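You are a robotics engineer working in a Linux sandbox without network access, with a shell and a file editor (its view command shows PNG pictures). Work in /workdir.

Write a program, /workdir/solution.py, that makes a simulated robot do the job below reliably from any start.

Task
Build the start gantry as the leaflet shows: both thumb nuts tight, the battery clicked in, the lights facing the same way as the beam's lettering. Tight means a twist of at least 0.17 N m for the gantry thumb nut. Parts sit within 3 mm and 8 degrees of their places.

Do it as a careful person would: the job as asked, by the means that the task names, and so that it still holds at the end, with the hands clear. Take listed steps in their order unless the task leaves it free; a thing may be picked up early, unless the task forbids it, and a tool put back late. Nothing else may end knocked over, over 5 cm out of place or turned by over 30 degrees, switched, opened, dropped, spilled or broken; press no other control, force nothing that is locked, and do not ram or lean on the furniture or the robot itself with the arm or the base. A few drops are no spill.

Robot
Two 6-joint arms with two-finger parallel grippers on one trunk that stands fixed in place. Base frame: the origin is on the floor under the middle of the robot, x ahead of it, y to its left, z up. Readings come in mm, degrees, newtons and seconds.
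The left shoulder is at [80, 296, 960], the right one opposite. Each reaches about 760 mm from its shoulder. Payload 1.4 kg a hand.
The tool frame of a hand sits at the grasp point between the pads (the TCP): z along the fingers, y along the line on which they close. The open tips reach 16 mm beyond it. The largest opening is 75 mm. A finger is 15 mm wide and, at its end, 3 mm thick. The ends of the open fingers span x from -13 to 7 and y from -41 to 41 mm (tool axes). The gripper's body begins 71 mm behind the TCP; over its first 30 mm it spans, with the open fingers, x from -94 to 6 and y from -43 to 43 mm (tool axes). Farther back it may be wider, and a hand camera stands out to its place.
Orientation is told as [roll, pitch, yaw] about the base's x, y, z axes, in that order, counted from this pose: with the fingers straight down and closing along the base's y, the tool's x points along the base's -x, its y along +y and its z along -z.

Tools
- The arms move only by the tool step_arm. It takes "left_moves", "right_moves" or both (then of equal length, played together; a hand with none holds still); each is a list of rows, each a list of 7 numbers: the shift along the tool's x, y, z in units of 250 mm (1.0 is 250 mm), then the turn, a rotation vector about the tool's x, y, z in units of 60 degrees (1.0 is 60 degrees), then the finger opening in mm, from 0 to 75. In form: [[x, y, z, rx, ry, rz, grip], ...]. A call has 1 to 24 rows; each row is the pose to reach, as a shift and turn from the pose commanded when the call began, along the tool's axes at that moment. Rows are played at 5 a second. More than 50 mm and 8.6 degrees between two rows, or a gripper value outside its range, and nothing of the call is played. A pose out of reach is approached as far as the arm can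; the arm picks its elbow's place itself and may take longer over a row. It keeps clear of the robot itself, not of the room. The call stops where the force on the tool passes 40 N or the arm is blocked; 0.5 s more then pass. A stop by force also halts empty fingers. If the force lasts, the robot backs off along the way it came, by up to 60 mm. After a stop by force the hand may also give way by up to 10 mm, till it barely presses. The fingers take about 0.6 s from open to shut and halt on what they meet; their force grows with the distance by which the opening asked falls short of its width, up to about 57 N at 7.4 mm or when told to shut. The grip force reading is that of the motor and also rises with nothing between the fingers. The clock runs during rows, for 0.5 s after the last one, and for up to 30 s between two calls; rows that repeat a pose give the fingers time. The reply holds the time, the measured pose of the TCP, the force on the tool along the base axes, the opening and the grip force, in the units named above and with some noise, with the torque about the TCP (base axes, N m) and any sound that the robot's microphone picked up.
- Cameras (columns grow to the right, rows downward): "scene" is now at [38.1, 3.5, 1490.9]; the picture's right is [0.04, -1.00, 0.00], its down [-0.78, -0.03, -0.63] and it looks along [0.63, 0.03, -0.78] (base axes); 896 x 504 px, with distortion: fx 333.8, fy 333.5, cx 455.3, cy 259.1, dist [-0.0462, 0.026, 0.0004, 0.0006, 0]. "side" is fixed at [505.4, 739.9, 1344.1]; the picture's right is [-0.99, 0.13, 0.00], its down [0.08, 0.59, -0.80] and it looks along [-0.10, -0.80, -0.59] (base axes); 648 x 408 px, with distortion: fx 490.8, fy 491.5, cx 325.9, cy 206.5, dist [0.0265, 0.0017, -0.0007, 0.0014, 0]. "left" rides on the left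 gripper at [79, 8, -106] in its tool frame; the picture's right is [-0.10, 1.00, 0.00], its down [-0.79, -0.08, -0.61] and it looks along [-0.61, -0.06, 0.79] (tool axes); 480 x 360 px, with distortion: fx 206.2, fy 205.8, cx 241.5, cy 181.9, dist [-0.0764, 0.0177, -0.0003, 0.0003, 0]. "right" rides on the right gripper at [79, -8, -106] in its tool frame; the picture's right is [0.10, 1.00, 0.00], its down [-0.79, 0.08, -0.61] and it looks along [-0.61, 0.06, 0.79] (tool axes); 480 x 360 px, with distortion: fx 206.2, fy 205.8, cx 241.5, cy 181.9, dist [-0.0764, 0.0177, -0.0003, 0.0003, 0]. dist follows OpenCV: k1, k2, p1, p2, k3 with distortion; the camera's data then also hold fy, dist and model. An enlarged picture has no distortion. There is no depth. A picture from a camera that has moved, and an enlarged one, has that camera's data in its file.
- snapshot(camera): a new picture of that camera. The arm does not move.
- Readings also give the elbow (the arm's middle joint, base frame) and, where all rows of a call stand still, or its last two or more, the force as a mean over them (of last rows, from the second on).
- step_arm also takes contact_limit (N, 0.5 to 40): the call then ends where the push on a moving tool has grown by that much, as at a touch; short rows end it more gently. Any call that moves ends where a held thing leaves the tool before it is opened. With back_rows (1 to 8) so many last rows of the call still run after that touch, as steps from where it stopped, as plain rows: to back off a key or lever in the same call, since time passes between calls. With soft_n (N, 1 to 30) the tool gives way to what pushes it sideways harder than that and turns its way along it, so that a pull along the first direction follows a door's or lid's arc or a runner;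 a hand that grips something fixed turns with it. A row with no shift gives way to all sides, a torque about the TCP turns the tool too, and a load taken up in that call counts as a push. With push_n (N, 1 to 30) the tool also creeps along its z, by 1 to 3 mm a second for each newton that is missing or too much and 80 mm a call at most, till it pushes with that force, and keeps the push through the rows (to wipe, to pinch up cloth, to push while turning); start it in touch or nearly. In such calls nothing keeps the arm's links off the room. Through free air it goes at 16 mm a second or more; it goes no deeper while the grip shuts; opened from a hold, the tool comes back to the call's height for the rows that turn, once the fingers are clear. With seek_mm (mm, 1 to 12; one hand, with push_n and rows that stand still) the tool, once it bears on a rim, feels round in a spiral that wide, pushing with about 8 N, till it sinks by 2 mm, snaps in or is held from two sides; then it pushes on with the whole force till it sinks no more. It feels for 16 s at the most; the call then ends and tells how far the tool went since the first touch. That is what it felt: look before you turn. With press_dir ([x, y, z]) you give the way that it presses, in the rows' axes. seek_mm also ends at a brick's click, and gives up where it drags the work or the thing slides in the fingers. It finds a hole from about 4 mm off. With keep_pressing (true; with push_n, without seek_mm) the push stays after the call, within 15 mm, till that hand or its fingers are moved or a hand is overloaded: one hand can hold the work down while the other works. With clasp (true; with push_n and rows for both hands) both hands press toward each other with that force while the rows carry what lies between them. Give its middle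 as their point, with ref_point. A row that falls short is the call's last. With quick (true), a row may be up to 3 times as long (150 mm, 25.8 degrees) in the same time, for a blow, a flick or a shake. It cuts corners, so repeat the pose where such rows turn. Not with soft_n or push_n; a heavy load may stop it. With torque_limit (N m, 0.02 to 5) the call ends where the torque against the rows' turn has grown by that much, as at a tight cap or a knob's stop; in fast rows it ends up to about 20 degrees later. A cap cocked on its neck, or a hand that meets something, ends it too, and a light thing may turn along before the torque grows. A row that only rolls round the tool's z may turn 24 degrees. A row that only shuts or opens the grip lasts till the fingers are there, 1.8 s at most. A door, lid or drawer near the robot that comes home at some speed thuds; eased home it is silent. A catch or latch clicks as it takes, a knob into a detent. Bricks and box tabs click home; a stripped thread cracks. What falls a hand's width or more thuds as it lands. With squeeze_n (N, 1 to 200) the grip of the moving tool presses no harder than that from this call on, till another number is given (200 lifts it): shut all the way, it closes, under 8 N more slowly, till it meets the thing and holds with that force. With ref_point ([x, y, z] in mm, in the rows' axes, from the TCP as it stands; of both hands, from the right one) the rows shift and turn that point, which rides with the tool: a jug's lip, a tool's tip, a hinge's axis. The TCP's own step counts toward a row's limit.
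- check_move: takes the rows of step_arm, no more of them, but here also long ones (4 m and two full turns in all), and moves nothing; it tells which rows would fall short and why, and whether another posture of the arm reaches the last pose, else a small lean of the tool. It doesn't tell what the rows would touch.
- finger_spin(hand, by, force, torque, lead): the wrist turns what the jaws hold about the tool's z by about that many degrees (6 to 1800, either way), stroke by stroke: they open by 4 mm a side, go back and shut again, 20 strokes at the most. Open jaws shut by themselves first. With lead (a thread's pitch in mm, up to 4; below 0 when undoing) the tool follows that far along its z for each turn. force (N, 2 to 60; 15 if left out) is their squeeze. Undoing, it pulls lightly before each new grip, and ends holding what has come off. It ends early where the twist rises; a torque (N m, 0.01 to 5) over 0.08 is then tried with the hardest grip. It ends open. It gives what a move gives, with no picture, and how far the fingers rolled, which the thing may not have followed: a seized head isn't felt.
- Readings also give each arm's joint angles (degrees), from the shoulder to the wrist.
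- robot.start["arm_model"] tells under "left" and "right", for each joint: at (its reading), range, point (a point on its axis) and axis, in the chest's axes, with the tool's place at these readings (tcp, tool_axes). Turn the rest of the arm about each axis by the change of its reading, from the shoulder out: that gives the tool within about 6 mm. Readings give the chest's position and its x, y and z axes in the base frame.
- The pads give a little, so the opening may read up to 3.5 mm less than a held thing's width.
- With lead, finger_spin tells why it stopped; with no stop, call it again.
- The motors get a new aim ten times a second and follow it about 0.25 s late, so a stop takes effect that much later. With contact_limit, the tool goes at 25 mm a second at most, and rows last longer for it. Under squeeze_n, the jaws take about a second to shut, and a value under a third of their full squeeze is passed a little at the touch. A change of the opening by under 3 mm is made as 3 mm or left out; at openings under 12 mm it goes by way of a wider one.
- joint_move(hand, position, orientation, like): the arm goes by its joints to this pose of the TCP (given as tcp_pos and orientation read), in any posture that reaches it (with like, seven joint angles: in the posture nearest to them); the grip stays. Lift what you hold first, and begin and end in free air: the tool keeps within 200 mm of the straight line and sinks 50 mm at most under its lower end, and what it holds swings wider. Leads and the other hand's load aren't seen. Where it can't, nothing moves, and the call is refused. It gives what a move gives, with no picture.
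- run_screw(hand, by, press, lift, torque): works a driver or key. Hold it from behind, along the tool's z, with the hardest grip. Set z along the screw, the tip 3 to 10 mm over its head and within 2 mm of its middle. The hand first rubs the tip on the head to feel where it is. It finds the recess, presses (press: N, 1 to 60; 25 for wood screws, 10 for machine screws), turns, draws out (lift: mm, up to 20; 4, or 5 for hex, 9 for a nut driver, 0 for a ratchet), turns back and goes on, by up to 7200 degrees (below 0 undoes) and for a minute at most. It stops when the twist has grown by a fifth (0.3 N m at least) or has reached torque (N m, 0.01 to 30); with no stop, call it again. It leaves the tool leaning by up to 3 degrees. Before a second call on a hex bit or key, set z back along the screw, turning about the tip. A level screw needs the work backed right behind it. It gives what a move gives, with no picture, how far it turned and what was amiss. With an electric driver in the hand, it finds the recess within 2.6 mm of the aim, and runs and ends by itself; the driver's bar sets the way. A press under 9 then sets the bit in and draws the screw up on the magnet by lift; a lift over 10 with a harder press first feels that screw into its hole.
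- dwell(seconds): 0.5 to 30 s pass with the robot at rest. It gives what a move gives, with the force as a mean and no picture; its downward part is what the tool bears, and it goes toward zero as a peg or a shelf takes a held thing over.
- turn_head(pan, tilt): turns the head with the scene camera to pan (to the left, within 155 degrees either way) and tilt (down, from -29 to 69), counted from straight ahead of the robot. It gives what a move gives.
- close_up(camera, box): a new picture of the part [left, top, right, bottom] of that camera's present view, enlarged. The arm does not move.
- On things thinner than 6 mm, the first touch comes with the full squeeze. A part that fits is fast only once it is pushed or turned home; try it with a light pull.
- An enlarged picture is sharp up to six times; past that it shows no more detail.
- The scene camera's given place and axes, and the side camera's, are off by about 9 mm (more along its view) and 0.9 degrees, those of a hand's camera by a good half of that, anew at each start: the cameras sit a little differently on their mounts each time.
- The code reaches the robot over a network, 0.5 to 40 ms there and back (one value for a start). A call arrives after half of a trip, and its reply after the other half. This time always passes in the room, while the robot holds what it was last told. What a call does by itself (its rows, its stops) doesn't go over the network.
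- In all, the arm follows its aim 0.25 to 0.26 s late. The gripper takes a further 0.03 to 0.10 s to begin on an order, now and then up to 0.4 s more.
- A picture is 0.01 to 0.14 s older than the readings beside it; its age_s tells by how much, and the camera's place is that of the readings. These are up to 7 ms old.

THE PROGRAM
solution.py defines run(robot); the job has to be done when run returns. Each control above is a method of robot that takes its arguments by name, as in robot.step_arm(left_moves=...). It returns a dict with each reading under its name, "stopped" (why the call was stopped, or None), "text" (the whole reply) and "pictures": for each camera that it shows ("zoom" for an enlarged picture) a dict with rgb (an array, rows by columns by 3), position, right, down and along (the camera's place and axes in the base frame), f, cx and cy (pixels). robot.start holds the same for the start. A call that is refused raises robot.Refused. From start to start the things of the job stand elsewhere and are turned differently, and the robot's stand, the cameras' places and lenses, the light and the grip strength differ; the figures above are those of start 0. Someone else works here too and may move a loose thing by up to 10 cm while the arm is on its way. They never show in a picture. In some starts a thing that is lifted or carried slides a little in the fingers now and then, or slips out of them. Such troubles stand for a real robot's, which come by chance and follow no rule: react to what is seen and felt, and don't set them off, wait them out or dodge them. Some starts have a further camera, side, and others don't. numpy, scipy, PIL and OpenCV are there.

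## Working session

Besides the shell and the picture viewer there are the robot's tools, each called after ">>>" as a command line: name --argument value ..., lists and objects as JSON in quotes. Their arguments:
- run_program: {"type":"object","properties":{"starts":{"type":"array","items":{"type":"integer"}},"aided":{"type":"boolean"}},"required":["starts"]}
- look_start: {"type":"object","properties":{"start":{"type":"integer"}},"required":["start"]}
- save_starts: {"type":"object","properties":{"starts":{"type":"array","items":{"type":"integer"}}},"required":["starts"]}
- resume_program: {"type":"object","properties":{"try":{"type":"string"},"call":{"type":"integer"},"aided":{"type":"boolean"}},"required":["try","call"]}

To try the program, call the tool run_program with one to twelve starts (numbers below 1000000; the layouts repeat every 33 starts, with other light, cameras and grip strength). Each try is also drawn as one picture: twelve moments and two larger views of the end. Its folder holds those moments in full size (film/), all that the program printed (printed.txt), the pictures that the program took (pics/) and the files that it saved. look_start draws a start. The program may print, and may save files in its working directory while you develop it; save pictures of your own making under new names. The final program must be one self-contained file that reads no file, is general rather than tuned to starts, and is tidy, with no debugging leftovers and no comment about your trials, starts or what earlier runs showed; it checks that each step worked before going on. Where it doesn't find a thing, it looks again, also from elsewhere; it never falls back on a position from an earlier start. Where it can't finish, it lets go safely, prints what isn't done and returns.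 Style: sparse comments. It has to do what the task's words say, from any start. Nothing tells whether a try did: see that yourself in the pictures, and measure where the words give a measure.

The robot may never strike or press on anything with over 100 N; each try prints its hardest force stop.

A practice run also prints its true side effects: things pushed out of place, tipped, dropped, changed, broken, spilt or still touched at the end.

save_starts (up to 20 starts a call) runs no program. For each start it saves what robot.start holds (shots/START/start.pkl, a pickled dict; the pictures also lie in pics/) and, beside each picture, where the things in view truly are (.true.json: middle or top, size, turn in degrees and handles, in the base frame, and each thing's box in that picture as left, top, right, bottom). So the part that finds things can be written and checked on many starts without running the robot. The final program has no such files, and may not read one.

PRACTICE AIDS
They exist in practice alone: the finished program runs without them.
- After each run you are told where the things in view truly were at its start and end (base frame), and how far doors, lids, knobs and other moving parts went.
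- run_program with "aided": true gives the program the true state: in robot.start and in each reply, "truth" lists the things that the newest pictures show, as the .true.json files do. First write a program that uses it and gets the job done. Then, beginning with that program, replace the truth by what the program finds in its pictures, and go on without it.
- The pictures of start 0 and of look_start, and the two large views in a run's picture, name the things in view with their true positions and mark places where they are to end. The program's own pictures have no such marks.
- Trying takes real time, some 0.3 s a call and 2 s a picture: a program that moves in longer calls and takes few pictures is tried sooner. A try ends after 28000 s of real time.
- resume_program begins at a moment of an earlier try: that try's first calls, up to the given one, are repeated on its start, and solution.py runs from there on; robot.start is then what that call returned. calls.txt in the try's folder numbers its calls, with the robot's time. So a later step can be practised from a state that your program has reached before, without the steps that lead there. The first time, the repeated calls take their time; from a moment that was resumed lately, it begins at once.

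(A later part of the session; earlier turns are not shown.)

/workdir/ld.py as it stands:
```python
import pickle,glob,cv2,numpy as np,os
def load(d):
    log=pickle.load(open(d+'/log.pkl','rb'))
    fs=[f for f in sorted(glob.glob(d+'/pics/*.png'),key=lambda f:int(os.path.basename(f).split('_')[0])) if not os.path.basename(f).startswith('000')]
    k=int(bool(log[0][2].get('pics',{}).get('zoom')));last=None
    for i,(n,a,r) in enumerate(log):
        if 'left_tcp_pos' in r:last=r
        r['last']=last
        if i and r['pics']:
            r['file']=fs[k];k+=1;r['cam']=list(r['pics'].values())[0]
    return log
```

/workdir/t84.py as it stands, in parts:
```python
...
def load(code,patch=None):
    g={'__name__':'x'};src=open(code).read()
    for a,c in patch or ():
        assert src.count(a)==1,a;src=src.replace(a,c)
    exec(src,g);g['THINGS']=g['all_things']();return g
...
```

View /workdir/runs/043_start274/film.png

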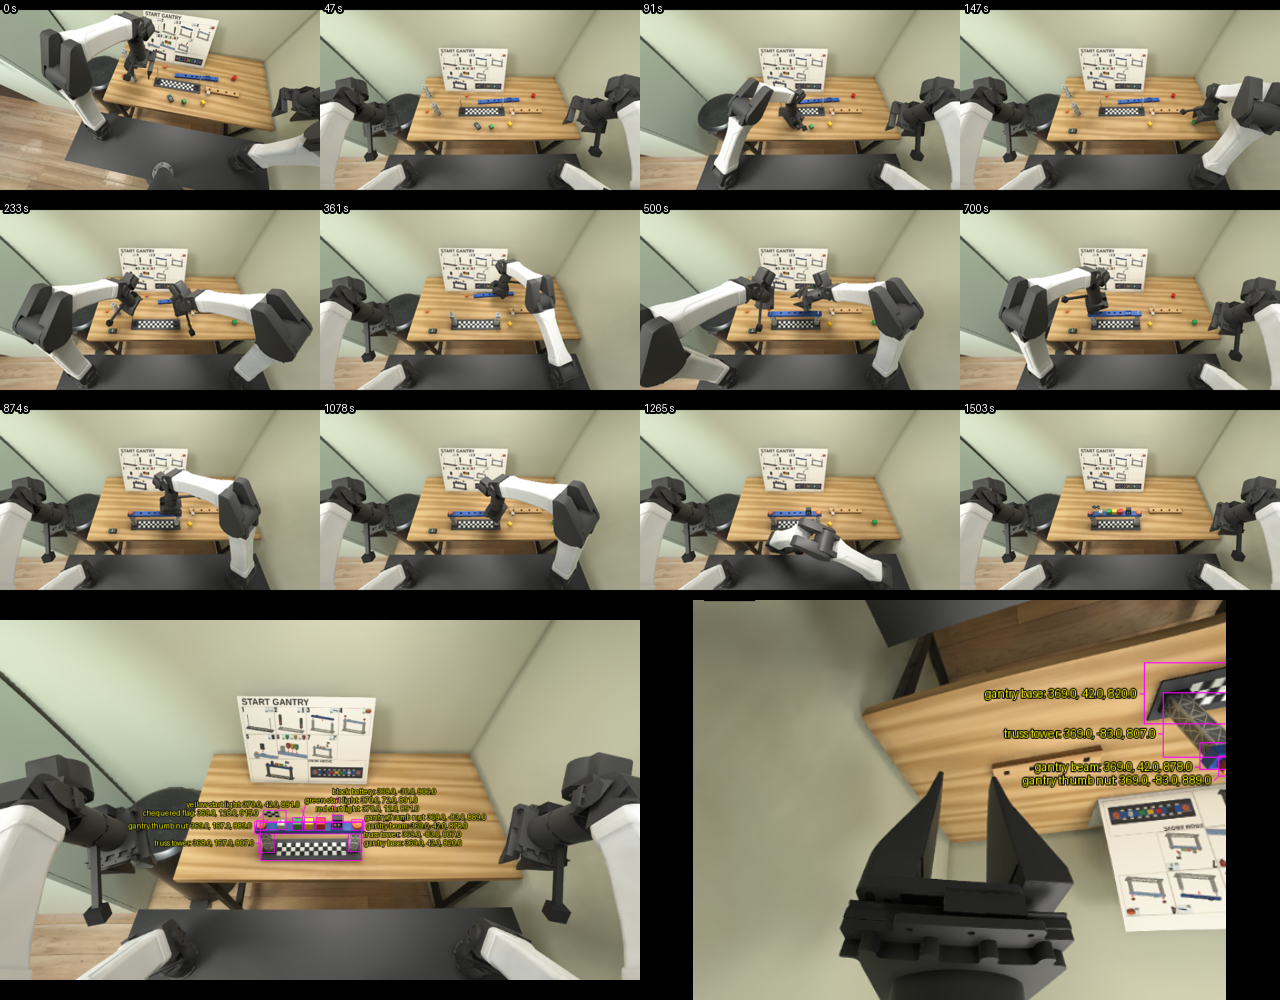

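View /workdir/runs/043_start269/film.png

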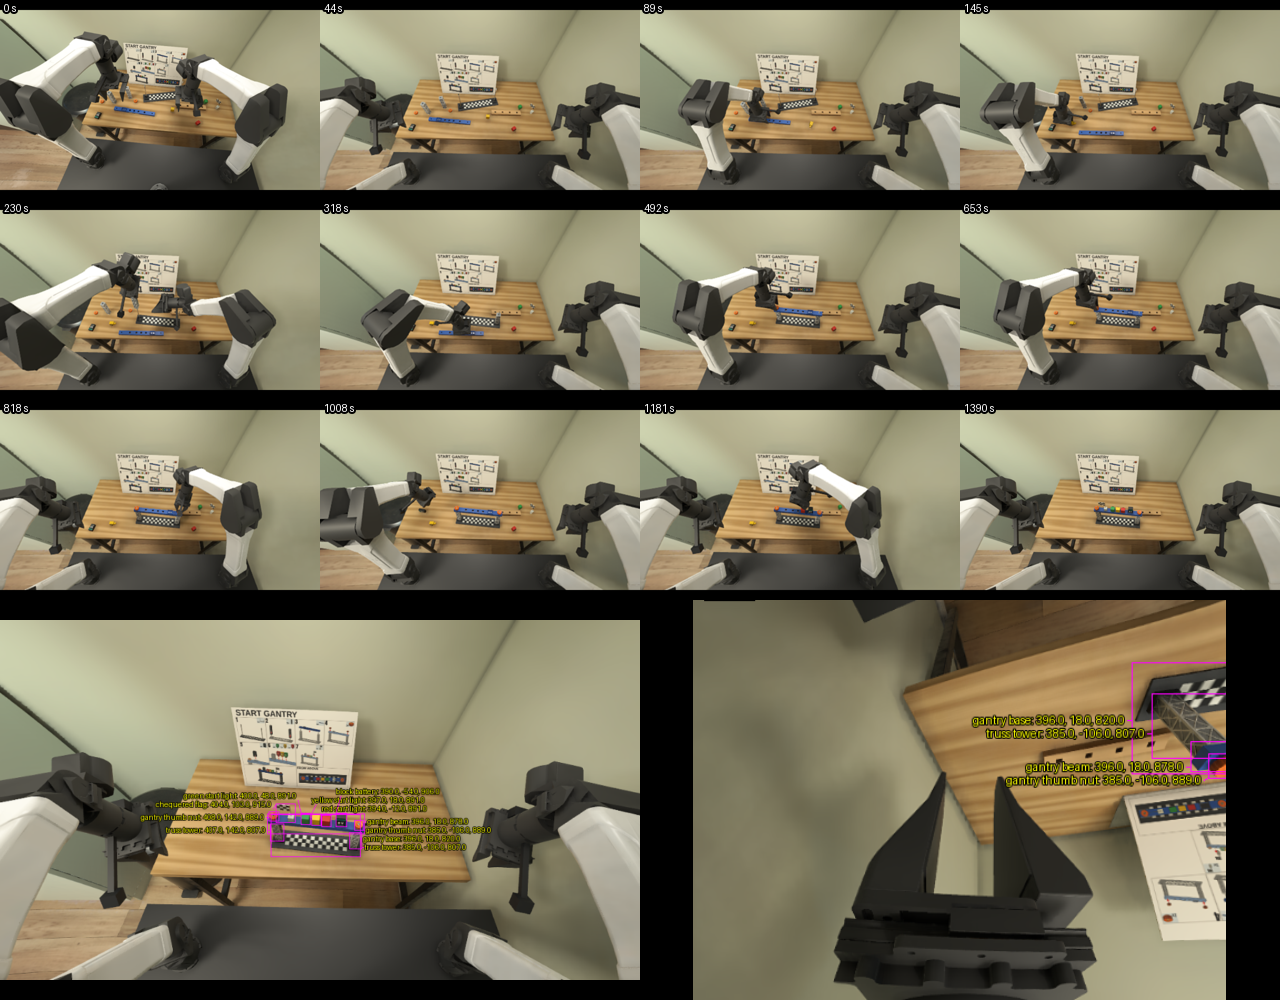

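```bash
cd /workdir; grep -n -i "tower" src/b_shapes.py src/f_eyes.py src/i_build.py | head -30; sed -n '/^def tower/,/^def /p' src/b_shapes.py; sed -n '/^def all_seats/,/^def /p' src/i_build.py; python3 - <<'E'
import json,glob
f=sorted(glob.glob('shots/0/**/*scene*.true.json',recursive=True))
print(f[:1])
if f:
    d=json.load(open(f[0]))
    for t in (d if isinstance(d,list) else d.get('things',[])):
        if 'tower' in str(t)[:80]: print(t)
E
```

```text
src/b_shapes.py:142:ROD_X, ROD_TOP, PLATE, TOWER, BEAM, NUT = 125.0, 159.0, 6.8, 120.0, 16.0, 13.0
src/b_shapes.py:180:def tower_shape():
src/b_shapes.py:182:    w = D('towerw', 12.0)
src/b_shapes.py:183:    s.box(-w, w, -w, w, D('tower0', 0), D('tower1', TOWER), DULL, radius=D('towerr', 0.71))
src/b_shapes.py:184:    for F, z in ((tf(), TOWER), (tf(R=rx(math.pi)), 0)):
src/b_shapes.py:186:    for side, middle in itertools.product(range(4), TOWER / 2 + D('bay', 29.25) * np.arange(-1.5, 2)):
src/f_eyes.py:74:        things['tower ' + number] = Thing(
src/f_eyes.py:75:            tower_shape(), GREY, along((0, 0, 10), (0, 0, 110)), 11, [(UPRIGHT, 90), (LEFT_DOWN, 180)],
src/f_eyes.py:77:            np.vstack([spins(4), spins(4) @ tf((0, 0, TOWER), OVER)]), (0, LAST_RESORT))
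src/i_build.py:8:NUT_SEAT, THREAD_TOP, NUT_WIDTH = PLATE + TOWER + BEAM, 149.0, 25.2
src/i_build.py:23:    seats = {'tower ' + n: seat('base', at(RODS, PLATE, spins(4)), ROD_TOP - PLATE) for n in '12'}
src/i_build.py:24:    seats['beam'] = seat('base', at([0], PLATE + TOWER, spins(2)), ROD_TOP - PLATE - TOWER, tips=np.outer(RODS, EX),
src/i_build.py:200:                move, gently = route(), not blocking and bool(way or name.startswith('tower'))
def tower_shape():
    s = Shape(1.5, 4.0)
    w = D('towerw', 12.0)
    s.box(-w, w, -w, w, D('tower0', 0), D('tower1', TOWER), DULL, radius=D('towerr', 0.71))
    for F, z in ((tf(), TOWER), (tf(R=rx(math.pi)), 0)):
        s.mark(ring(D('bore', 3.4), 16), z, ANY, F)
    for side, middle in itertools.product(range(4), TOWER / 2 + D('bay', 29.25) * np.arange(-1.5, 2)):
        F = tf(R=rz(side * 90 * RAD)) @ FRONT @ tf((0, middle, D('bayd', 11.7)))
        s.rim(rectangle(-D('bayw', 9), D('bayw', 9), -D('bayh', 13.1), D('bayh', 13.1)), range(4), ANY, F)
    return s.done()


def nut_shape():
def all_seats():
    """The seats in the leaflet's order."""
    def at(xs, z, twins=spins(1)):
        return np.vstack([tf((x, 0, z)) @ twins for x in xs])

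    def seat(parent, poses, entry, inside=None, tips=np.zeros((1, 3)), play=variance((0.3, 0.3, 0.3), (1, 1, 2))):
        return Seat(parent, poses, entry, tips, inside or entry - 5, play)

    seats = {'tower ' + n: seat('base', at(RODS, PLATE, spins(4)), ROD_TOP - PLATE) for n in '12'}
    seats['beam'] = seat('base', at([0], PLATE + TOWER, spins(2)), ROD_TOP - PLATE - TOWER, tips=np.outer(RODS, EX),
                         play=variance((0.4, 0.4, 0.2), (0.2, 0.05, 0.15)))
    for n in '12':
        seats['nut ' + n] = seat('base', at(RODS, THREAD_TOP, spins(24)), ROD_TOP - THREAD_TOP)
    seats['battery'] = seat('beam', at([BATTERY_X], BEAM, spins(2)), 7, 6.3)
    for colour in ('red', 'green', 'yellow'):
        seats[colour + ' light'] = seat('beam', at([LIGHT_X[colour]], BEAM - PEG), PEG)
    seats['flag'] = seat('beam', at([FLAG_X], BEAM - PEG), PEG)
    return seats


def rod_thing():
['shots/0/pics/000_scene.true.json']
{'name': 'truss tower', 'centre': [563.0, 257.0, 800.0], 'size': [24.0, 24.0, 120.0], 'yaw': -83.0, 'tilt': 0, 'foot_top_z': [740.0, 860.0], 'box': [362, 256, 381, 291]}
{'name': 'truss tower', 'centre': [511.0, 310.0, 800.0], 'size': [24.0, 24.0, 120.0], 'yaw': -111.0, 'tilt': 0, 'foot_top_z': [740.0, 860.0], 'box': [345, 293, 352, 304]}
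```

>>> run_program --starts '[275,277,278,279,282,285,288,291,292,295,266,273]'

```text
start 275: the program ran to its end; ended at 1425 s after 1212 calls; force stops 0; side effects: none; picture: runs/044_start275/film.png
truly, at the start (base frame, mm): gantry base middle [549.0, 85.0, 820.0], turned -93.0 degrees; gantry beam middle [423.0, 82.0, 751.0], turned -83.0 degrees; truss tower middle [564.0, 325.0, 800.0], turned -66.0 degrees; truss tower middle [509.0, 298.0, 800.0], turned -50.0 degrees; red start light middle [537.0, -212.0, 752.0], turned 154.0 degrees; yellow start light middle [351.0, -154.0, 760.0], turned 118.0 degrees; green start light middle [518.0, -146.0, 760.0], turned -112.0 degrees; chequered flag middle [441.0, -321.0, 784.0], turned -50.0 degrees; gantry thumb nut middle [324.0, 174.0, 746.0], turned -165.0 degrees; gantry thumb nut middle [352.0, 260.0, 746.0], turned 151.0 degrees; block battery middle [421.0, 332.0, 749.0], turned 76.0 degrees; start gantry leaflet middle [700.0, 48.0, 883.0], turned -86.0 degrees
truly, at the end (base frame, mm): gantry base middle [403.0, 36.0, 820.0], turned -96.0 degrees; gantry beam middle [402.0, 36.0, 878.0], turned -96.0 degrees; truss tower middle [389.0, -88.0, 807.0], turned -96.0 degrees; truss tower middle [415.0, 161.0, 807.0], turned -96.0 degrees; red start light middle [403.0, 66.0, 891.0], turned -95.0 degrees; yellow start light middle [400.0, 37.0, 891.0], turned -95.0 degrees; green start light middle [397.0, 7.0, 891.0], turned -96.0 degrees; chequered flag middle [393.0, -49.0, 915.0], turned -96.0 degrees; gantry thumb nut middle [390.0, -88.0, 889.0], turned 118.0 degrees; gantry thumb nut middle [416.0, 161.0, 889.0], turned -151.0 degrees; block battery middle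 [410.0, 108.0, 906.0], turned 84.0 degrees
truly, parts that move: pedal bin lid turns from 0 (shut) to 94 (open) degrees: -0 at the start, -0 to -0 on the way, -0 at the end
The nut 1 stood a twist of 0.41 N m.
The nut 2 stood a twist of 0.39 N m.
The battery clicked in.
The gantry is built.

start 277: the program ran to its end; ended at 1359 s after 1158 calls; force stops 0; side effects: none; picture: runs/044_start277/film.png
truly, at the start (base frame, mm): gantry base middle [480.0, 41.0, 820.0], turned -91.0 degrees; gantry beam middle [359.0, 151.0, 751.0], turned -110.0 degrees; truss tower middle [528.0, 344.0, 800.0], turned -114.0 degrees; truss tower middle [593.0, 333.0, 800.0], turned -67.0 degrees; red start light middle [569.0, 46.0, 760.0], turned 42.0 degrees; yellow start light middle [374.0, -62.0, 760.0], turned -72.0 degrees; green start light middle [538.0, -245.0, 752.0], turned 100.0 degrees; chequered flag middle [380.0, -153.0, 784.0], turned -103.0 degrees; gantry thumb nut middle [460.0, 360.0, 746.0], turned -146.0 degrees; gantry thumb nut middle [607.0, 432.0, 746.0], turned 69.0 degrees; block battery middle [376.0, 430.0, 749.0], turned -169.0 degrees
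truly, at the end (base frame, mm): gantry base middle [415.0, 51.0, 820.0], turned -107.0 degrees; gantry beam middle [415.0, 51.0, 878.0], turned -107.0 degrees; truss tower middle [379.0, -68.0, 807.0], turned -107.0 degrees; truss tower middle [451.0, 171.0, 807.0], turned -107.0 degrees; red start light middle [422.0, 80.0, 891.0], turned -106.0 degrees; yellow start light middle [413.0, 51.0, 891.0], turned -107.0 degrees; green start light middle [405.0, 23.0, 891.0], turned -107.0 degrees; chequered flag middle [390.0, -31.0, 915.0], turned -107.0 degrees; gantry thumb nut middle [451.0, 171.0, 889.0], turned -179.0 degrees; gantry thumb nut middle [379.0, -69.0, 889.0], turned -8.0 degrees; block battery middle [436.0, 119.0, 906.0], turned 73.0 degrees
truly, parts that move: pedal bin lid turns from 0 (shut) to 94 (open) degrees: -0 at the start, -0 to -0 on the way, -0 at the end
The nut 1 stood a twist of 0.40 N m.
The nut 2 stood a twist of 0.39 N m.
Trying again: the battery is no longer there.
The battery clicked in.
The gantry is built.

start 278: the program ran to its end; ended at 984 s after 894 calls; force stops 0; side effects: gantry nut on the floor; picture: runs/044_start278/film.png
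truly, at the start (base frame, mm): gantry base middle [561.0, 17.0, 820.0], turned 76.0 degrees; gantry beam middle [426.0, 42.0, 751.0], turned -99.0 degrees; truss tower middle [589.0, 280.0, 800.0], turned -64.0 degrees; truss tower middle [527.0, 245.0, 800.0], turned -48.0 degrees; red start light middle [457.0, -287.0, 752.0], turned -138.0 degrees; yellow start light middle [411.0, -146.0, 760.0], turned -86.0 degrees; green start light middle [576.0, -313.0, 752.0], turned 81.0 degrees; chequered flag middle [448.0, -225.0, 784.0], turned -50.0 degrees; gantry thumb nut middle [391.0, 251.0, 746.0], turned 14.0 degrees; gantry thumb nut middle [344.0, 129.0, 746.0], turned -20.0 degrees; block battery middle [493.0, 307.0, 749.0], turned 12.0 degrees; start gantry leaflet middle [747.0, 22.0, 883.0], turned -84.0 degrees
truly, at the end (base frame, mm): gantry base middle [402.0, 50.0, 820.0], turned 80.0 degrees; gantry beam middle [401.0, 50.0, 878.0], turned -100.0 degrees; truss tower middle [424.0, 173.0, 807.0], turned -101.0 degrees; truss tower middle [379.0, -73.0, 807.0], turned -101.0 degrees; red start light middle [457.0, -287.0, 752.0], turned -138.0 degrees; yellow start light middle [411.0, -146.0, 760.0], turned -86.0 degrees; green start light middle [576.0, -313.0, 752.0], turned 81.0 degrees; chequered flag middle [448.0, -225.0, 784.0], turned -50.0 degrees; gantry thumb nut middle [424.0, 173.0, 889.0], turned -27.0 degrees; gantry thumb nut middle [738.0, 148.0, 6.0], turned -170.0 degrees; block battery middle [493.0, 307.0, 749.0], turned 12.0 degrees
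truly, parts that move: pedal bin lid turns from 0 (shut) to 94 (open) degrees: -0 at the start, -0 to -0 on the way, -0 at the end
Trying again: stopped in row 11 (left hand): the held thing left the tool; the commanded pose is now the measured one.
The nut 1 stood a twist of 0.42 N m.
Trying again: the nut 2 does not lie as expected.
Trying again: the nut 2 was not found.
Trying again: the nut 2 was not found.
Trying again: the nut 2 was not found.
Trying again: the nut 2 was not found.
Trying again: the nut 2 was not found.
Could not go on: the nut 2 was not found.
Not done: nut 2, battery, red light, green light, yellow light, flag.

start 279: the program ran to its end; ended at 1854 s after 1721 calls; force stops 0; side effects: gantry flag on the floor; picture: runs/044_start279/film.png
truly, at the start (base frame, mm): gantry base middle [503.0, -50.0, 820.0], turned 83.0 degrees; gantry beam middle [381.0, -189.0, 751.0], turned -102.0 degrees; truss tower middle [525.0, 207.0, 800.0], turned -128.0 degrees; truss tower middle [650.0, 198.0, 800.0], turned -111.0 degrees; red start light middle [595.0, -146.0, 760.0], turned 161.0 degrees; yellow start light middle [413.0, -518.0, 752.0], turned -30.0 degrees; green start light middle [328.0, -396.0, 760.0], turned -14.0 degrees; chequered flag middle [596.0, -342.0, 784.0], turned -103.0 degrees; gantry thumb nut middle [403.0, 17.0, 746.0], turned -30.0 degrees; gantry thumb nut middle [376.0, 96.0, 746.0], turned 156.0 degrees; block battery middle [326.0, 293.0, 749.0], turned -69.0 degrees
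truly, at the end (base frame, mm): gantry base middle [402.0, -16.0, 820.0], turned 91.0 degrees; gantry beam middle [402.0, -16.0, 878.0], turned -90.0 degrees; truss tower middle [401.0, 110.0, 807.0], turned -90.0 degrees; truss tower middle [403.0, -141.0, 807.0], turned -179.0 degrees; red start light middle [400.0, 14.0, 891.0], turned -90.0 degrees; yellow start light middle [400.0, -16.0, 891.0], turned -91.0 degrees; green start light middle [400.0, -46.0, 891.0], turned -90.0 degrees; chequered flag middle [237.0, -522.0, 9.0], turned -18.0 degrees; gantry thumb nut middle [401.0, 109.0, 889.0], turned -134.0 degrees; gantry thumb nut middle [403.0, -141.0, 889.0], turned 136.0 degrees; block battery middle [402.0, 56.0, 906.0], turned 91.0 degrees
truly, parts that move: pedal bin lid turns from 0 (shut) to 94 (open) degrees: -0 at the start, -0 to -0 on the way, -0 at the end
The nut 1 stood a twist of 0.39 N m.
The nut 2 stood a twist of 0.41 N m.
The battery clicked in.
Trying again: the flag is not free to be taken so.
Trying again: the flag does not lie as expected.
Trying again: the flag was not found.
Trying again: the flag was not found.
Trying again: the flag was not found.
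Trying again: the flag was not found.
Trying again: the flag was not found.
Could not go on: the flag was not found.
Not done: flag.

start 282: the program ran to its end; ended at 1306 s after 1113 calls; force stops 0; side effects: none; picture: runs/044_start282/film.png
truly, at the start (base frame, mm): gantry base middle [422.0, -16.0, 820.0], turned -86.0 degrees; gantry beam middle [240.0, -172.0, 751.0], turned -76.0 degrees; truss tower middle [434.0, 278.0, 800.0], turned -82.0 degrees; truss tower middle [350.0, 251.0, 800.0], turned -86.0 degrees; red start light middle [518.0, -222.0, 760.0], turned 74.0 degrees; yellow start light middle [502.0, -104.0, 760.0], turned -16.0 degrees; green start light middle [431.0, -327.0, 751.0], turned -111.0 degrees; chequered flag middle [408.0, -248.0, 784.0], turned 171.0 degrees; gantry thumb nut middle [238.0, 179.0, 746.0], turned 126.0 degrees; gantry thumb nut middle [644.0, 283.0, 746.0], turned -52.0 degrees; block battery middle [296.0, 77.0, 749.0], turned 120.0 degrees; start gantry leaflet middle [614.0, 23.0, 883.0], turned -89.0 degrees
truly, at the end (base frame, mm): gantry base middle [421.0, -16.0, 820.0], turned -86.0 degrees; gantry beam middle [421.0, -16.0, 878.0], turned -86.0 degrees; truss tower middle [412.0, 108.0, 807.0], turned -86.0 degrees; truss tower middle [430.0, -141.0, 807.0], turned -174.0 degrees; red start light middle [417.0, 14.0, 891.0], turned -86.0 degrees; yellow start light middle [419.0, -16.0, 891.0], turned -86.0 degrees; green start light middle [421.0, -46.0, 891.0], turned -85.0 degrees; chequered flag middle [426.0, -102.0, 915.0], turned -86.0 degrees; gantry thumb nut middle [430.0, -141.0, 889.0], turned 71.0 degrees; gantry thumb nut middle [412.0, 108.0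, 889.0], turned -28.0 degrees; block battery middle [416.0, 56.0, 906.0], turned 94.0 degrees
truly, parts that move: pedal bin lid turns from 0 (shut) to 94 (open) degrees: -0 at the start, -0 to -0 on the way, -0 at the end
The nut 1 stood a twist of 0.41 N m.
Trying again: a move fell short.
The nut 2 stood a twist of 0.40 N m.
The battery clicked in.
The gantry is built.

start 285: the program ran to its end; ended at 1376 s after 1165 calls; force stops 0; side effects: none; picture: runs/044_start285/film.png
truly, at the start (base frame, mm): gantry base middle [612.0, -6.0, 820.0], turned -81.0 degrees; gantry beam middle [417.0, 63.0, 751.0], turned -96.0 degrees; truss tower middle [669.0, 260.0, 800.0], turned -79.0 degrees; truss tower middle [543.0, 310.0, 800.0], turned -78.0 degrees; red start light middle [465.0, -176.0, 760.0], turned 156.0 degrees; yellow start light middle [584.0, -327.0, 752.0], turned 104.0 degrees; green start light middle [491.0, -45.0, 760.0], turned 45.0 degrees; chequered flag middle [416.0, -240.0, 784.0], turned -179.0 degrees; gantry thumb nut middle [506.0, 98.0, 746.0], turned 103.0 degrees; gantry thumb nut middle [389.0, 245.0, 746.0], turned 142.0 degrees; block battery middle [470.0, 298.0, 749.0], turned -127.0 degrees
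truly, at the end (base frame, mm): gantry base middle [386.0, 23.0, 820.0], turned -88.0 degrees; gantry beam middle [386.0, 23.0, 878.0], turned -88.0 degrees; truss tower middle [390.0, -102.0, 807.0], turned -178.0 degrees; truss tower middle [382.0, 148.0, 807.0], turned -88.0 degrees; red start light middle [383.0, 53.0, 891.0], turned -88.0 degrees; yellow start light middle [384.0, 23.0, 891.0], turned -89.0 degrees; green start light middle [385.0, -7.0, 891.0], turned -89.0 degrees; chequered flag middle [389.0, -63.0, 915.0], turned -86.0 degrees; gantry thumb nut middle [382.0, 148.0, 889.0], turned 130.0 degrees; gantry thumb nut middle [390.0, -102.0, 889.0], turned 136.0 degrees; block battery middle [384.0, 95.0, 906.0], turned -88.0 degrees
truly, parts that move: pedal bin lid turns from 0 (shut) to 94 (open) degrees: -0 at the start, -0 to -0 on the way, -0 at the end
The nut 1 stood a twist of 0.39 N m.
The nut 2 stood a twist of 0.43 N m.
The battery clicked in.
The gantry is built.

start 288: the program ran to its end; ended at 1627 s after 1369 calls; force stops 0; side effects: none; picture: runs/044_start288/film.png
truly, at the start (base frame, mm): gantry base middle [546.0, -39.0, 820.0], turned -89.0 degrees; gantry beam middle [617.0, 29.0, 751.0], turned -91.0 degrees; truss tower middle [657.0, 205.0, 800.0], turned -117.0 degrees; truss tower middle [525.0, 300.0, 800.0], turned -80.0 degrees; red start light middle [433.0, -206.0, 760.0], turned -110.0 degrees; yellow start light middle [481.0, -476.0, 752.0], turned -9.0 degrees; green start light middle [382.0, -241.0, 760.0], turned 61.0 degrees; chequered flag middle [423.0, -11.0, 784.0], turned -110.0 degrees; gantry thumb nut middle [447.0, 110.0, 746.0], turned -84.0 degrees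; gantry thumb nut middle [761.0, 182.0, 746.0], turned -146.0 degrees; block battery middle [433.0, 175.0, 749.0], turned -11.0 degrees; start gantry leaflet middle [739.0, -74.0, 883.0], turned -89.0 degrees
truly, at the end (base frame, mm): gantry base middle [363.0, 24.0, 820.0], turned -90.0 degrees; gantry beam middle [362.0, 23.0, 878.0], turned -90.0 degrees; truss tower middle [362.0, 149.0, 807.0], turned -90.0 degrees; truss tower middle [364.0, -101.0, 807.0], turned -180.0 degrees; red start light middle [361.0, 53.0, 891.0], turned -90.0 degrees; yellow start light middle [361.0, 23.0, 891.0], turned -91.0 degrees; green start light middle [361.0, -7.0, 891.0], turned -92.0 degrees; chequered flag middle [362.0, -63.0, 915.0], turned -90.0 degrees; gantry thumb nut middle [363.0, -101.0, 889.0], turned -177.0 degrees; gantry thumb nut middle [362.0, 149.0, 889.0], turned -142.0 degrees; block battery middle [362.0, 95.0, 906.0], turned -90.0 degrees
truly, parts that move: pedal bin lid turns from 0 (shut) to 94 (open) degrees: -0 at the start, -0 to -0 on the way, -0 at the end
The nut 1 stood a twist of 0.41 N m.
The nut 2 stood a twist of 0.39 N m.
The battery clicked in.
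Trying again: the red light is no longer there.
The gantry is built.

start 291: the program ran to its end; ended at 1409 s after 1230 calls; force stops 0; side effects: none; picture: runs/044_start291/film.png
truly, at the start (base frame, mm): gantry base middle [484.0, 37.0, 820.0], turned -80.0 degrees; gantry beam middle [359.0, 91.0, 751.0], turned 82.0 degrees; truss tower middle [573.0, 259.0, 800.0], turned -98.0 degrees; truss tower middle [511.0, 310.0, 800.0], turned -52.0 degrees; red start light middle [523.0, -259.0, 760.0], turned -62.0 degrees; yellow start light middle [379.0, -286.0, 760.0], turned -80.0 degrees; green start light middle [406.0, -377.0, 752.0], turned -83.0 degrees; chequered flag middle [434.0, -449.0, 784.0], turned 156.0 degrees; gantry thumb nut middle [345.0, 407.0, 746.0], turned -126.0 degrees; gantry thumb nut middle [444.0, 305.0, 746.0], turned -2.0 degrees; block battery middle [577.0, 158.0, 749.0], turned -79.0 degrees; start gantry leaflet middle [692.0, 24.0, 883.0], turned -91.0 degrees
truly, at the end (base frame, mm): gantry base middle [386.0, 21.0, 820.0], turned -90.0 degrees; gantry beam middle [386.0, 22.0, 878.0], turned -90.0 degrees; truss tower middle [386.0, -104.0, 807.0], turned -180.0 degrees; truss tower middle [386.0, 147.0, 807.0], turned -90.0 degrees; red start light middle [384.0, 52.0, 891.0], turned -91.0 degrees; yellow start light middle [385.0, 22.0, 891.0], turned -89.0 degrees; green start light middle [385.0, -8.0, 891.0], turned -90.0 degrees; chequered flag middle [386.0, -64.0, 915.0], turned -89.0 degrees; gantry thumb nut middle [386.0, -104.0, 889.0], turned 89.0 degrees; gantry thumb nut middle [386.0, 146.0, 889.0], turned -27.0 degrees; block battery middle [387.0, 94.0, 906.0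], turned 91.0 degrees
truly, parts that move: pedal bin lid turns from 0 (shut) to 94 (open) degrees: -0 at the start, -0 to -0 on the way, -0 at the end
The nut 1 stood a twist of 0.40 N m.
Trying again: a move fell short.
Trying again: a move fell short.
The nut 2 stood a twist of 0.39 N m.
The battery clicked in.
The gantry is built.

start 292: the program ran to its end; ended at 816 s after 764 calls; force stops 0; side effects: gantry nut is still touched; picture: runs/044_start292/film.png
truly, at the start (base frame, mm): gantry base middle [435.0, 18.0, 820.0], turned -92.0 degrees; gantry beam middle [315.0, 211.0, 751.0], turned 88.0 degrees; truss tower middle [503.0, 273.0, 800.0], turned -63.0 degrees; truss tower middle [584.0, 237.0, 800.0], turned -95.0 degrees; red start light middle [428.0, -432.0, 752.0], turned -82.0 degrees; yellow start light middle [452.0, -194.0, 760.0], turned -23.0 degrees; green start light middle [479.0, -301.0, 752.0], turned 39.0 degrees; chequered flag middle [347.0, -397.0, 784.0], turned -97.0 degrees; gantry thumb nut middle [365.0, 110.0, 746.0], turned -174.0 degrees; gantry thumb nut middle [557.0, 343.0, 746.0], turned 27.0 degrees; block battery middle [427.0, 261.0, 749.0], turned 26.0 degrees
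truly, at the end (base frame, mm): gantry base middle [386.0, 9.0, 820.0], turned -90.0 degrees; gantry beam middle [386.0, 9.0, 878.0], turned 90.0 degrees; truss tower middle [387.0, 134.0, 807.0], turned -90.0 degrees; truss tower middle [386.0, -116.0, 807.0], turned 179.0 degrees; red start light middle [428.0, -432.0, 752.0], turned -82.0 degrees; yellow start light middle [452.0, -194.0, 760.0], turned -23.0 degrees; green start light middle [479.0, -301.0, 752.0], turned 39.0 degrees; chequered flag middle [347.0, -397.0, 784.0], turned -97.0 degrees; gantry thumb nut middle [385.0, -116.0, 903.0], turned 103.0 degrees; gantry thumb nut middle [386.0, 134.0, 889.0], turned 20.0 degrees; block battery middle [427.0, 261.0, 749.0], turned 26.0 degrees; start gantry leaflet middle [581.0, -69.0, 883.0], turned -91.0 degrees
truly, parts that move: pedal bin lid turns from 0 (shut) to 94 (open) degrees: -0 at the start, -0 to -0 on the way, -0 at the end
The nut 1 stood a twist of 0.40 N m.
Trying again: the nut 2 is no longer there.
Trying again: the nut 2 did not go in.
Trying again: no place was found to put the nut 2 down.
Trying again: no place was found to put the nut 2 down.
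Trying again: no place was found to put the nut 2 down.
Trying again: no place was found to put the nut 2 down.
Could not go on: no place was found to put the nut 2 down.
Trying again: no place was found to put the nut 2 down.
Trying again: no place was found to put the nut 2 down.
Trying again: no place was found to put the nut 2 down.
Trying again: no place was found to put the nut 2 down.
Trying again: no place was found to put the nut 2 down.
Trying again: no place was found to put the nut 2 down.
Could not go on: no place was found to put the nut 2 down.
Not done: nut 2, battery, red light, green light, yellow light, flag.

start 295: the program ran to its end; ended at 1417 s after 1220 calls; force stops 0; side effects: none; picture: runs/044_start295/film.png
truly, at the start (base frame, mm): gantry base middle [461.0, 50.0, 820.0], turned -76.0 degrees; gantry beam middle [266.0, 170.0, 751.0], turned -99.0 degrees; truss tower middle [596.0, 299.0, 800.0], turned -107.0 degrees; truss tower middle [543.0, 421.0, 800.0], turned -49.0 degrees; red start light middle [463.0, -259.0, 760.0], turned -52.0 degrees; yellow start light middle [311.0, -99.0, 760.0], turned -14.0 degrees; green start light middle [417.0, -382.0, 751.0], turned 155.0 degrees; chequered flag middle [314.0, -259.0, 749.0], turned -141.0 degrees; gantry thumb nut middle [354.0, 183.0, 746.0], turned 93.0 degrees; gantry thumb nut middle [432.0, 319.0, 746.0], turned -43.0 degrees; block battery middle [586.0, 363.0, 749.0], turned 139.0 degrees; start gantry leaflet middle [628.0, 37.0, 883.0], turned -88.0 degrees
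truly, at the end (base frame, mm): gantry base middle [411.0, 49.0, 820.0], turned -95.0 degrees; gantry beam middle [411.0, 49.0, 878.0], turned 85.0 degrees; truss tower middle [422.0, 173.0, 807.0], turned -95.0 degrees; truss tower middle [401.0, -76.0, 807.0], turned -94.0 degrees; red start light middle [410.0, 18.0, 891.0], turned 84.0 degrees; yellow start light middle [413.0, 48.0, 891.0], turned 86.0 degrees; green start light middle [415.0, 78.0, 891.0], turned 85.0 degrees; chequered flag middle [418.0, 134.0, 915.0], turned 85.0 degrees; gantry thumb nut middle [401.0, -76.0, 889.0], turned 54.0 degrees; gantry thumb nut middle [422.0, 174.0, 889.0], turned -40.0 degrees; block battery middle [406.0, -23.0, 906.0], turned -95.0 degrees
truly, parts that move: pedal bin lid turns from 0 (shut) to 94 (open) degrees: -0 at the start, -0 to -0 on the way, -0 at the end
The nut 1 stood a twist of 0.39 N m.
The nut 2 stood a twist of 0.44 N m.
The battery clicked in.
The gantry is built.

start 266: the program ran to its end; ended at 1300 s after 1105 calls; force stops 0; side effects: none; picture: runs/044_start266/film.png
truly, at the start (base frame, mm): gantry base middle [486.0, 32.0, 820.0], turned -88.0 degrees; gantry beam middle [321.0, 0.0, 751.0], turned -95.0 degrees; truss tower middle [401.0, 181.0, 800.0], turned -127.0 degrees; truss tower middle [642.0, 275.0, 800.0], turned -87.0 degrees; red start light middle [382.0, -63.0, 760.0], turned 74.0 degrees; yellow start light middle [335.0, -201.0, 760.0], turned 123.0 degrees; green start light middle [270.0, -388.0, 760.0], turned -34.0 degrees; chequered flag middle [471.0, -222.0, 784.0], turned -114.0 degrees; gantry thumb nut middle [259.0, 84.0, 746.0], turned -178.0 degrees; gantry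 thumb nut middle [406.0, 68.0, 746.0], turned 154.0 degrees; block battery middle [424.0, 368.0, 749.0], turned 25.0 degrees; start gantry leaflet middle [634.0, -43.0, 883.0], turned -87.0 degrees
truly, at the end (base frame, mm): gantry base middle [333.0, 66.0, 820.0], turned -89.0 degrees; gantry beam middle [332.0, 65.0, 878.0], turned -89.0 degrees; truss tower middle [330.0, 191.0, 807.0], turned -89.0 degrees; truss tower middle [335.0, -59.0, 807.0], turned -179.0 degrees; red start light middle [330.0, 95.0, 891.0], turned -89.0 degrees; yellow start light middle [331.0, 65.0, 891.0], turned -88.0 degrees; green start light middle [331.0, 35.0, 891.0], turned -89.0 degrees; chequered flag middle [334.0, -21.0, 915.0], turned -87.0 degrees; gantry thumb nut middle [335.0, -59.0, 889.0], turned 100.0 degrees; gantry thumb nut middle [330.0, 190.0, 889.0], turned -130.0 degrees; block battery middle [331.0, 137.0, 906.0], turned -89.0 degrees
truly, parts that move: pedal bin lid turns from 0 (shut) to 94 (open) degrees: -0 at the start, -0 to -0 on the way, -0 at the end
Trying again: a move fell short.
The nut 1 stood a twist of 0.39 N m.
The nut 2 stood a twist of 0.43 N m.
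The battery clicked in.
The gantry is built.

start 273: the program ran to its end; ended at 1318 s after 1116 calls; force stops 0; side effects: none; picture: runs/044_start273/film.png
truly, at the start (base frame, mm): gantry base middle [462.0, 34.0, 820.0], turned -86.0 degrees; gantry beam middle [313.0, 112.0, 751.0], turned -63.0 degrees; truss tower middle [420.0, 273.0, 800.0], turned -91.0 degrees; truss tower middle [624.0, 330.0, 800.0], turned -119.0 degrees; red start light middle [379.0, -397.0, 760.0], turned 105.0 degrees; yellow start light middle [332.0, -242.0, 760.0], turned 2.0 degrees; green start light middle [364.0, -182.0, 760.0], turned 69.0 degrees; chequered flag middle [391.0, -260.0, 784.0], turned -20.0 degrees; gantry thumb nut middle [529.0, 233.0, 746.0], turned 24.0 degrees; gantry thumb nut middle [350.0, 380.0, 746.0], turned -108.0 degrees; block battery middle [433.0, 326.0, 749.0], turned -2.0 degrees; start gantry leaflet middle [663.0, -49.0, 883.0], turned -91.0 degrees
truly, at the end (base frame, mm): gantry base middle [397.0, 21.0, 820.0], turned -90.0 degrees; gantry beam middle [397.0, 21.0, 878.0], turned 89.0 degrees; truss tower middle [398.0, 146.0, 807.0], turned -90.0 degrees; truss tower middle [395.0, -103.0, 807.0], turned 180.0 degrees; red start light middle [398.0, -9.0, 891.0], turned 88.0 degrees; yellow start light middle [398.0, 21.0, 891.0], turned 89.0 degrees; green start light middle [399.0, 51.0, 891.0], turned 90.0 degrees; chequered flag middle [397.0, 107.0, 915.0], turned 90.0 degrees; gantry thumb nut middle [398.0, 146.0, 889.0], turned 5.0 degrees; gantry thumb nut middle [396.0, -104.0, 889.0], turned -124.0 degrees; block battery middle [396.0, -51.0, 906.0], turned -91.0 degrees
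truly, parts that move: pedal bin lid turns from 0 (shut) to 94 (open) degrees: -0 at the start, -0 to -0 on the way, -0 at the end
Trying again: a move fell short.
The nut 1 stood a twist of 0.39 N m.
The nut 2 stood a twist of 0.42 N m.
The battery clicked in.
The gantry is built.
```

```bash
cd /workdir; for s in 278 279 292; do d=runs/044_start$s; echo "## $s"; ls $d; ls $d/pics | wc -l; ls $d/film; done; cat replay.py | head -60
```

```text
## 278
calls.txt
film
film.png
pics
printed.txt
solution.py
856
00_0s.png
01_30s.png
02_68s.png
03_105s.png
04_155s.png
05_226s.png
06_313s.png
07_432s.png
08_619s.png
09_731s.png
10_856s.png
11_984s.png
## 279
calls.txt
film
film.png
pics
printed.txt
solution.py
1772
00_0s.png
01_43s.png
02_103s.png
03_169s.png
04_268s.png
05_416s.png
06_656s.png
07_813s.png
08_1009s.png
09_1242s.png
10_1528s.png
11_1854s.png
## 292
calls.txt
film
film.png
pics
printed.txt
solution.py
722
00_0s.png
01_35s.png
02_63s.png
03_111s.png
04_142s.png
05_198s.png
06_252s.png
07_356s.png
08_441s.png
09_622s.png
10_726s.png
11_816s.png
"""Replays a run's logged replies against its own solution.py (or the current one): rp(dir, hook)"""
import pickle,glob,os,sys,cv2,numpy as np,tempfile
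from ld import load
RP=os.environ.get("RP","/workdir/v/rp")
class End(BaseException): pass
class Replay:
    class Refused(Exception): pass
    def __init__(s,d,upto=None):
        s.d=os.path.abspath(d);s.l=load(s.d);s.i=0;s.upto=upto or len(s.l)-1
        s.start=dict(s.l[0][2]);s.start['pictures']={c:dict(p,rgb=cv2.imread(f'{s.d}/pics/000_{c}.png')[...,::-1].copy()) for c,p in s.start['pics'].items() if c!='zoom'}
    def __getattr__(s,n):
        def f(**k):
            s.i+=1
            if s.i>s.upto or s.l[s.i][0]!=n: raise End(f'{s.i} {n}')
            r=dict(s.l[s.i][2]);r.pop('last',0)
            if 'refused' in r: raise s.Refused(r['refused'])
            r['pictures']={c:dict(p,file=r['file'],rgb=cv2.imread(r['file'])[...,::-1].copy()) for c,p in r['pics'].items()}
            return r
        return f
def rp(d,hook=None,upto=None,code=None):
    r=Replay(d,upto);g={'__name__':'x'};src=open(code or d+'/solution.py').read();exec(compile(src,'solution.py','exec'),g)
    g['Log'].save=lambda s:None
    for c in ('Hands',):
        init=g[c].__init__
        def keep(s,*a,init=init): g['J']=s;init(s,*a)
        g[c].__init__=keep
    if hook: hook(g)
    here=os.getcwd();os.makedirs(RP,exist_ok=True);os.chdir(RP);[os.remove(f) for f in glob.glob('*')]
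    try: g['run'](r)
    except End as e: print('replay ended at',e)
    finally: os.chdir(here)
    return g
def rp_from(d,ck,fn,hook=None,upto=None,code=None):
    """replays from a checkpoint; fn(builder) does the work"""
    r=Replay(d,upto);g={'__name__':'x'};exec(compile(open(code or d+'/solution.py').read(),'solution.py','exec'),g)
    g['Log'].save=lambda s:None
    if hook: hook(g)
    ck=os.path.abspath(glob.glob(f'{d}/ck{ck:04d}_*')[0]);here=os.getcwd();os.makedirs(RP,exist_ok=True);os.chdir(RP);[os.remove(f) for f in glob.glob('*')]
    log,j=g['resumed'](r,ck);r.i=log.before;g['J']=j
    try: fn(j)
    except End as e: print('replay ended at',e)
    finally: os.chdir(here)
    return g
```

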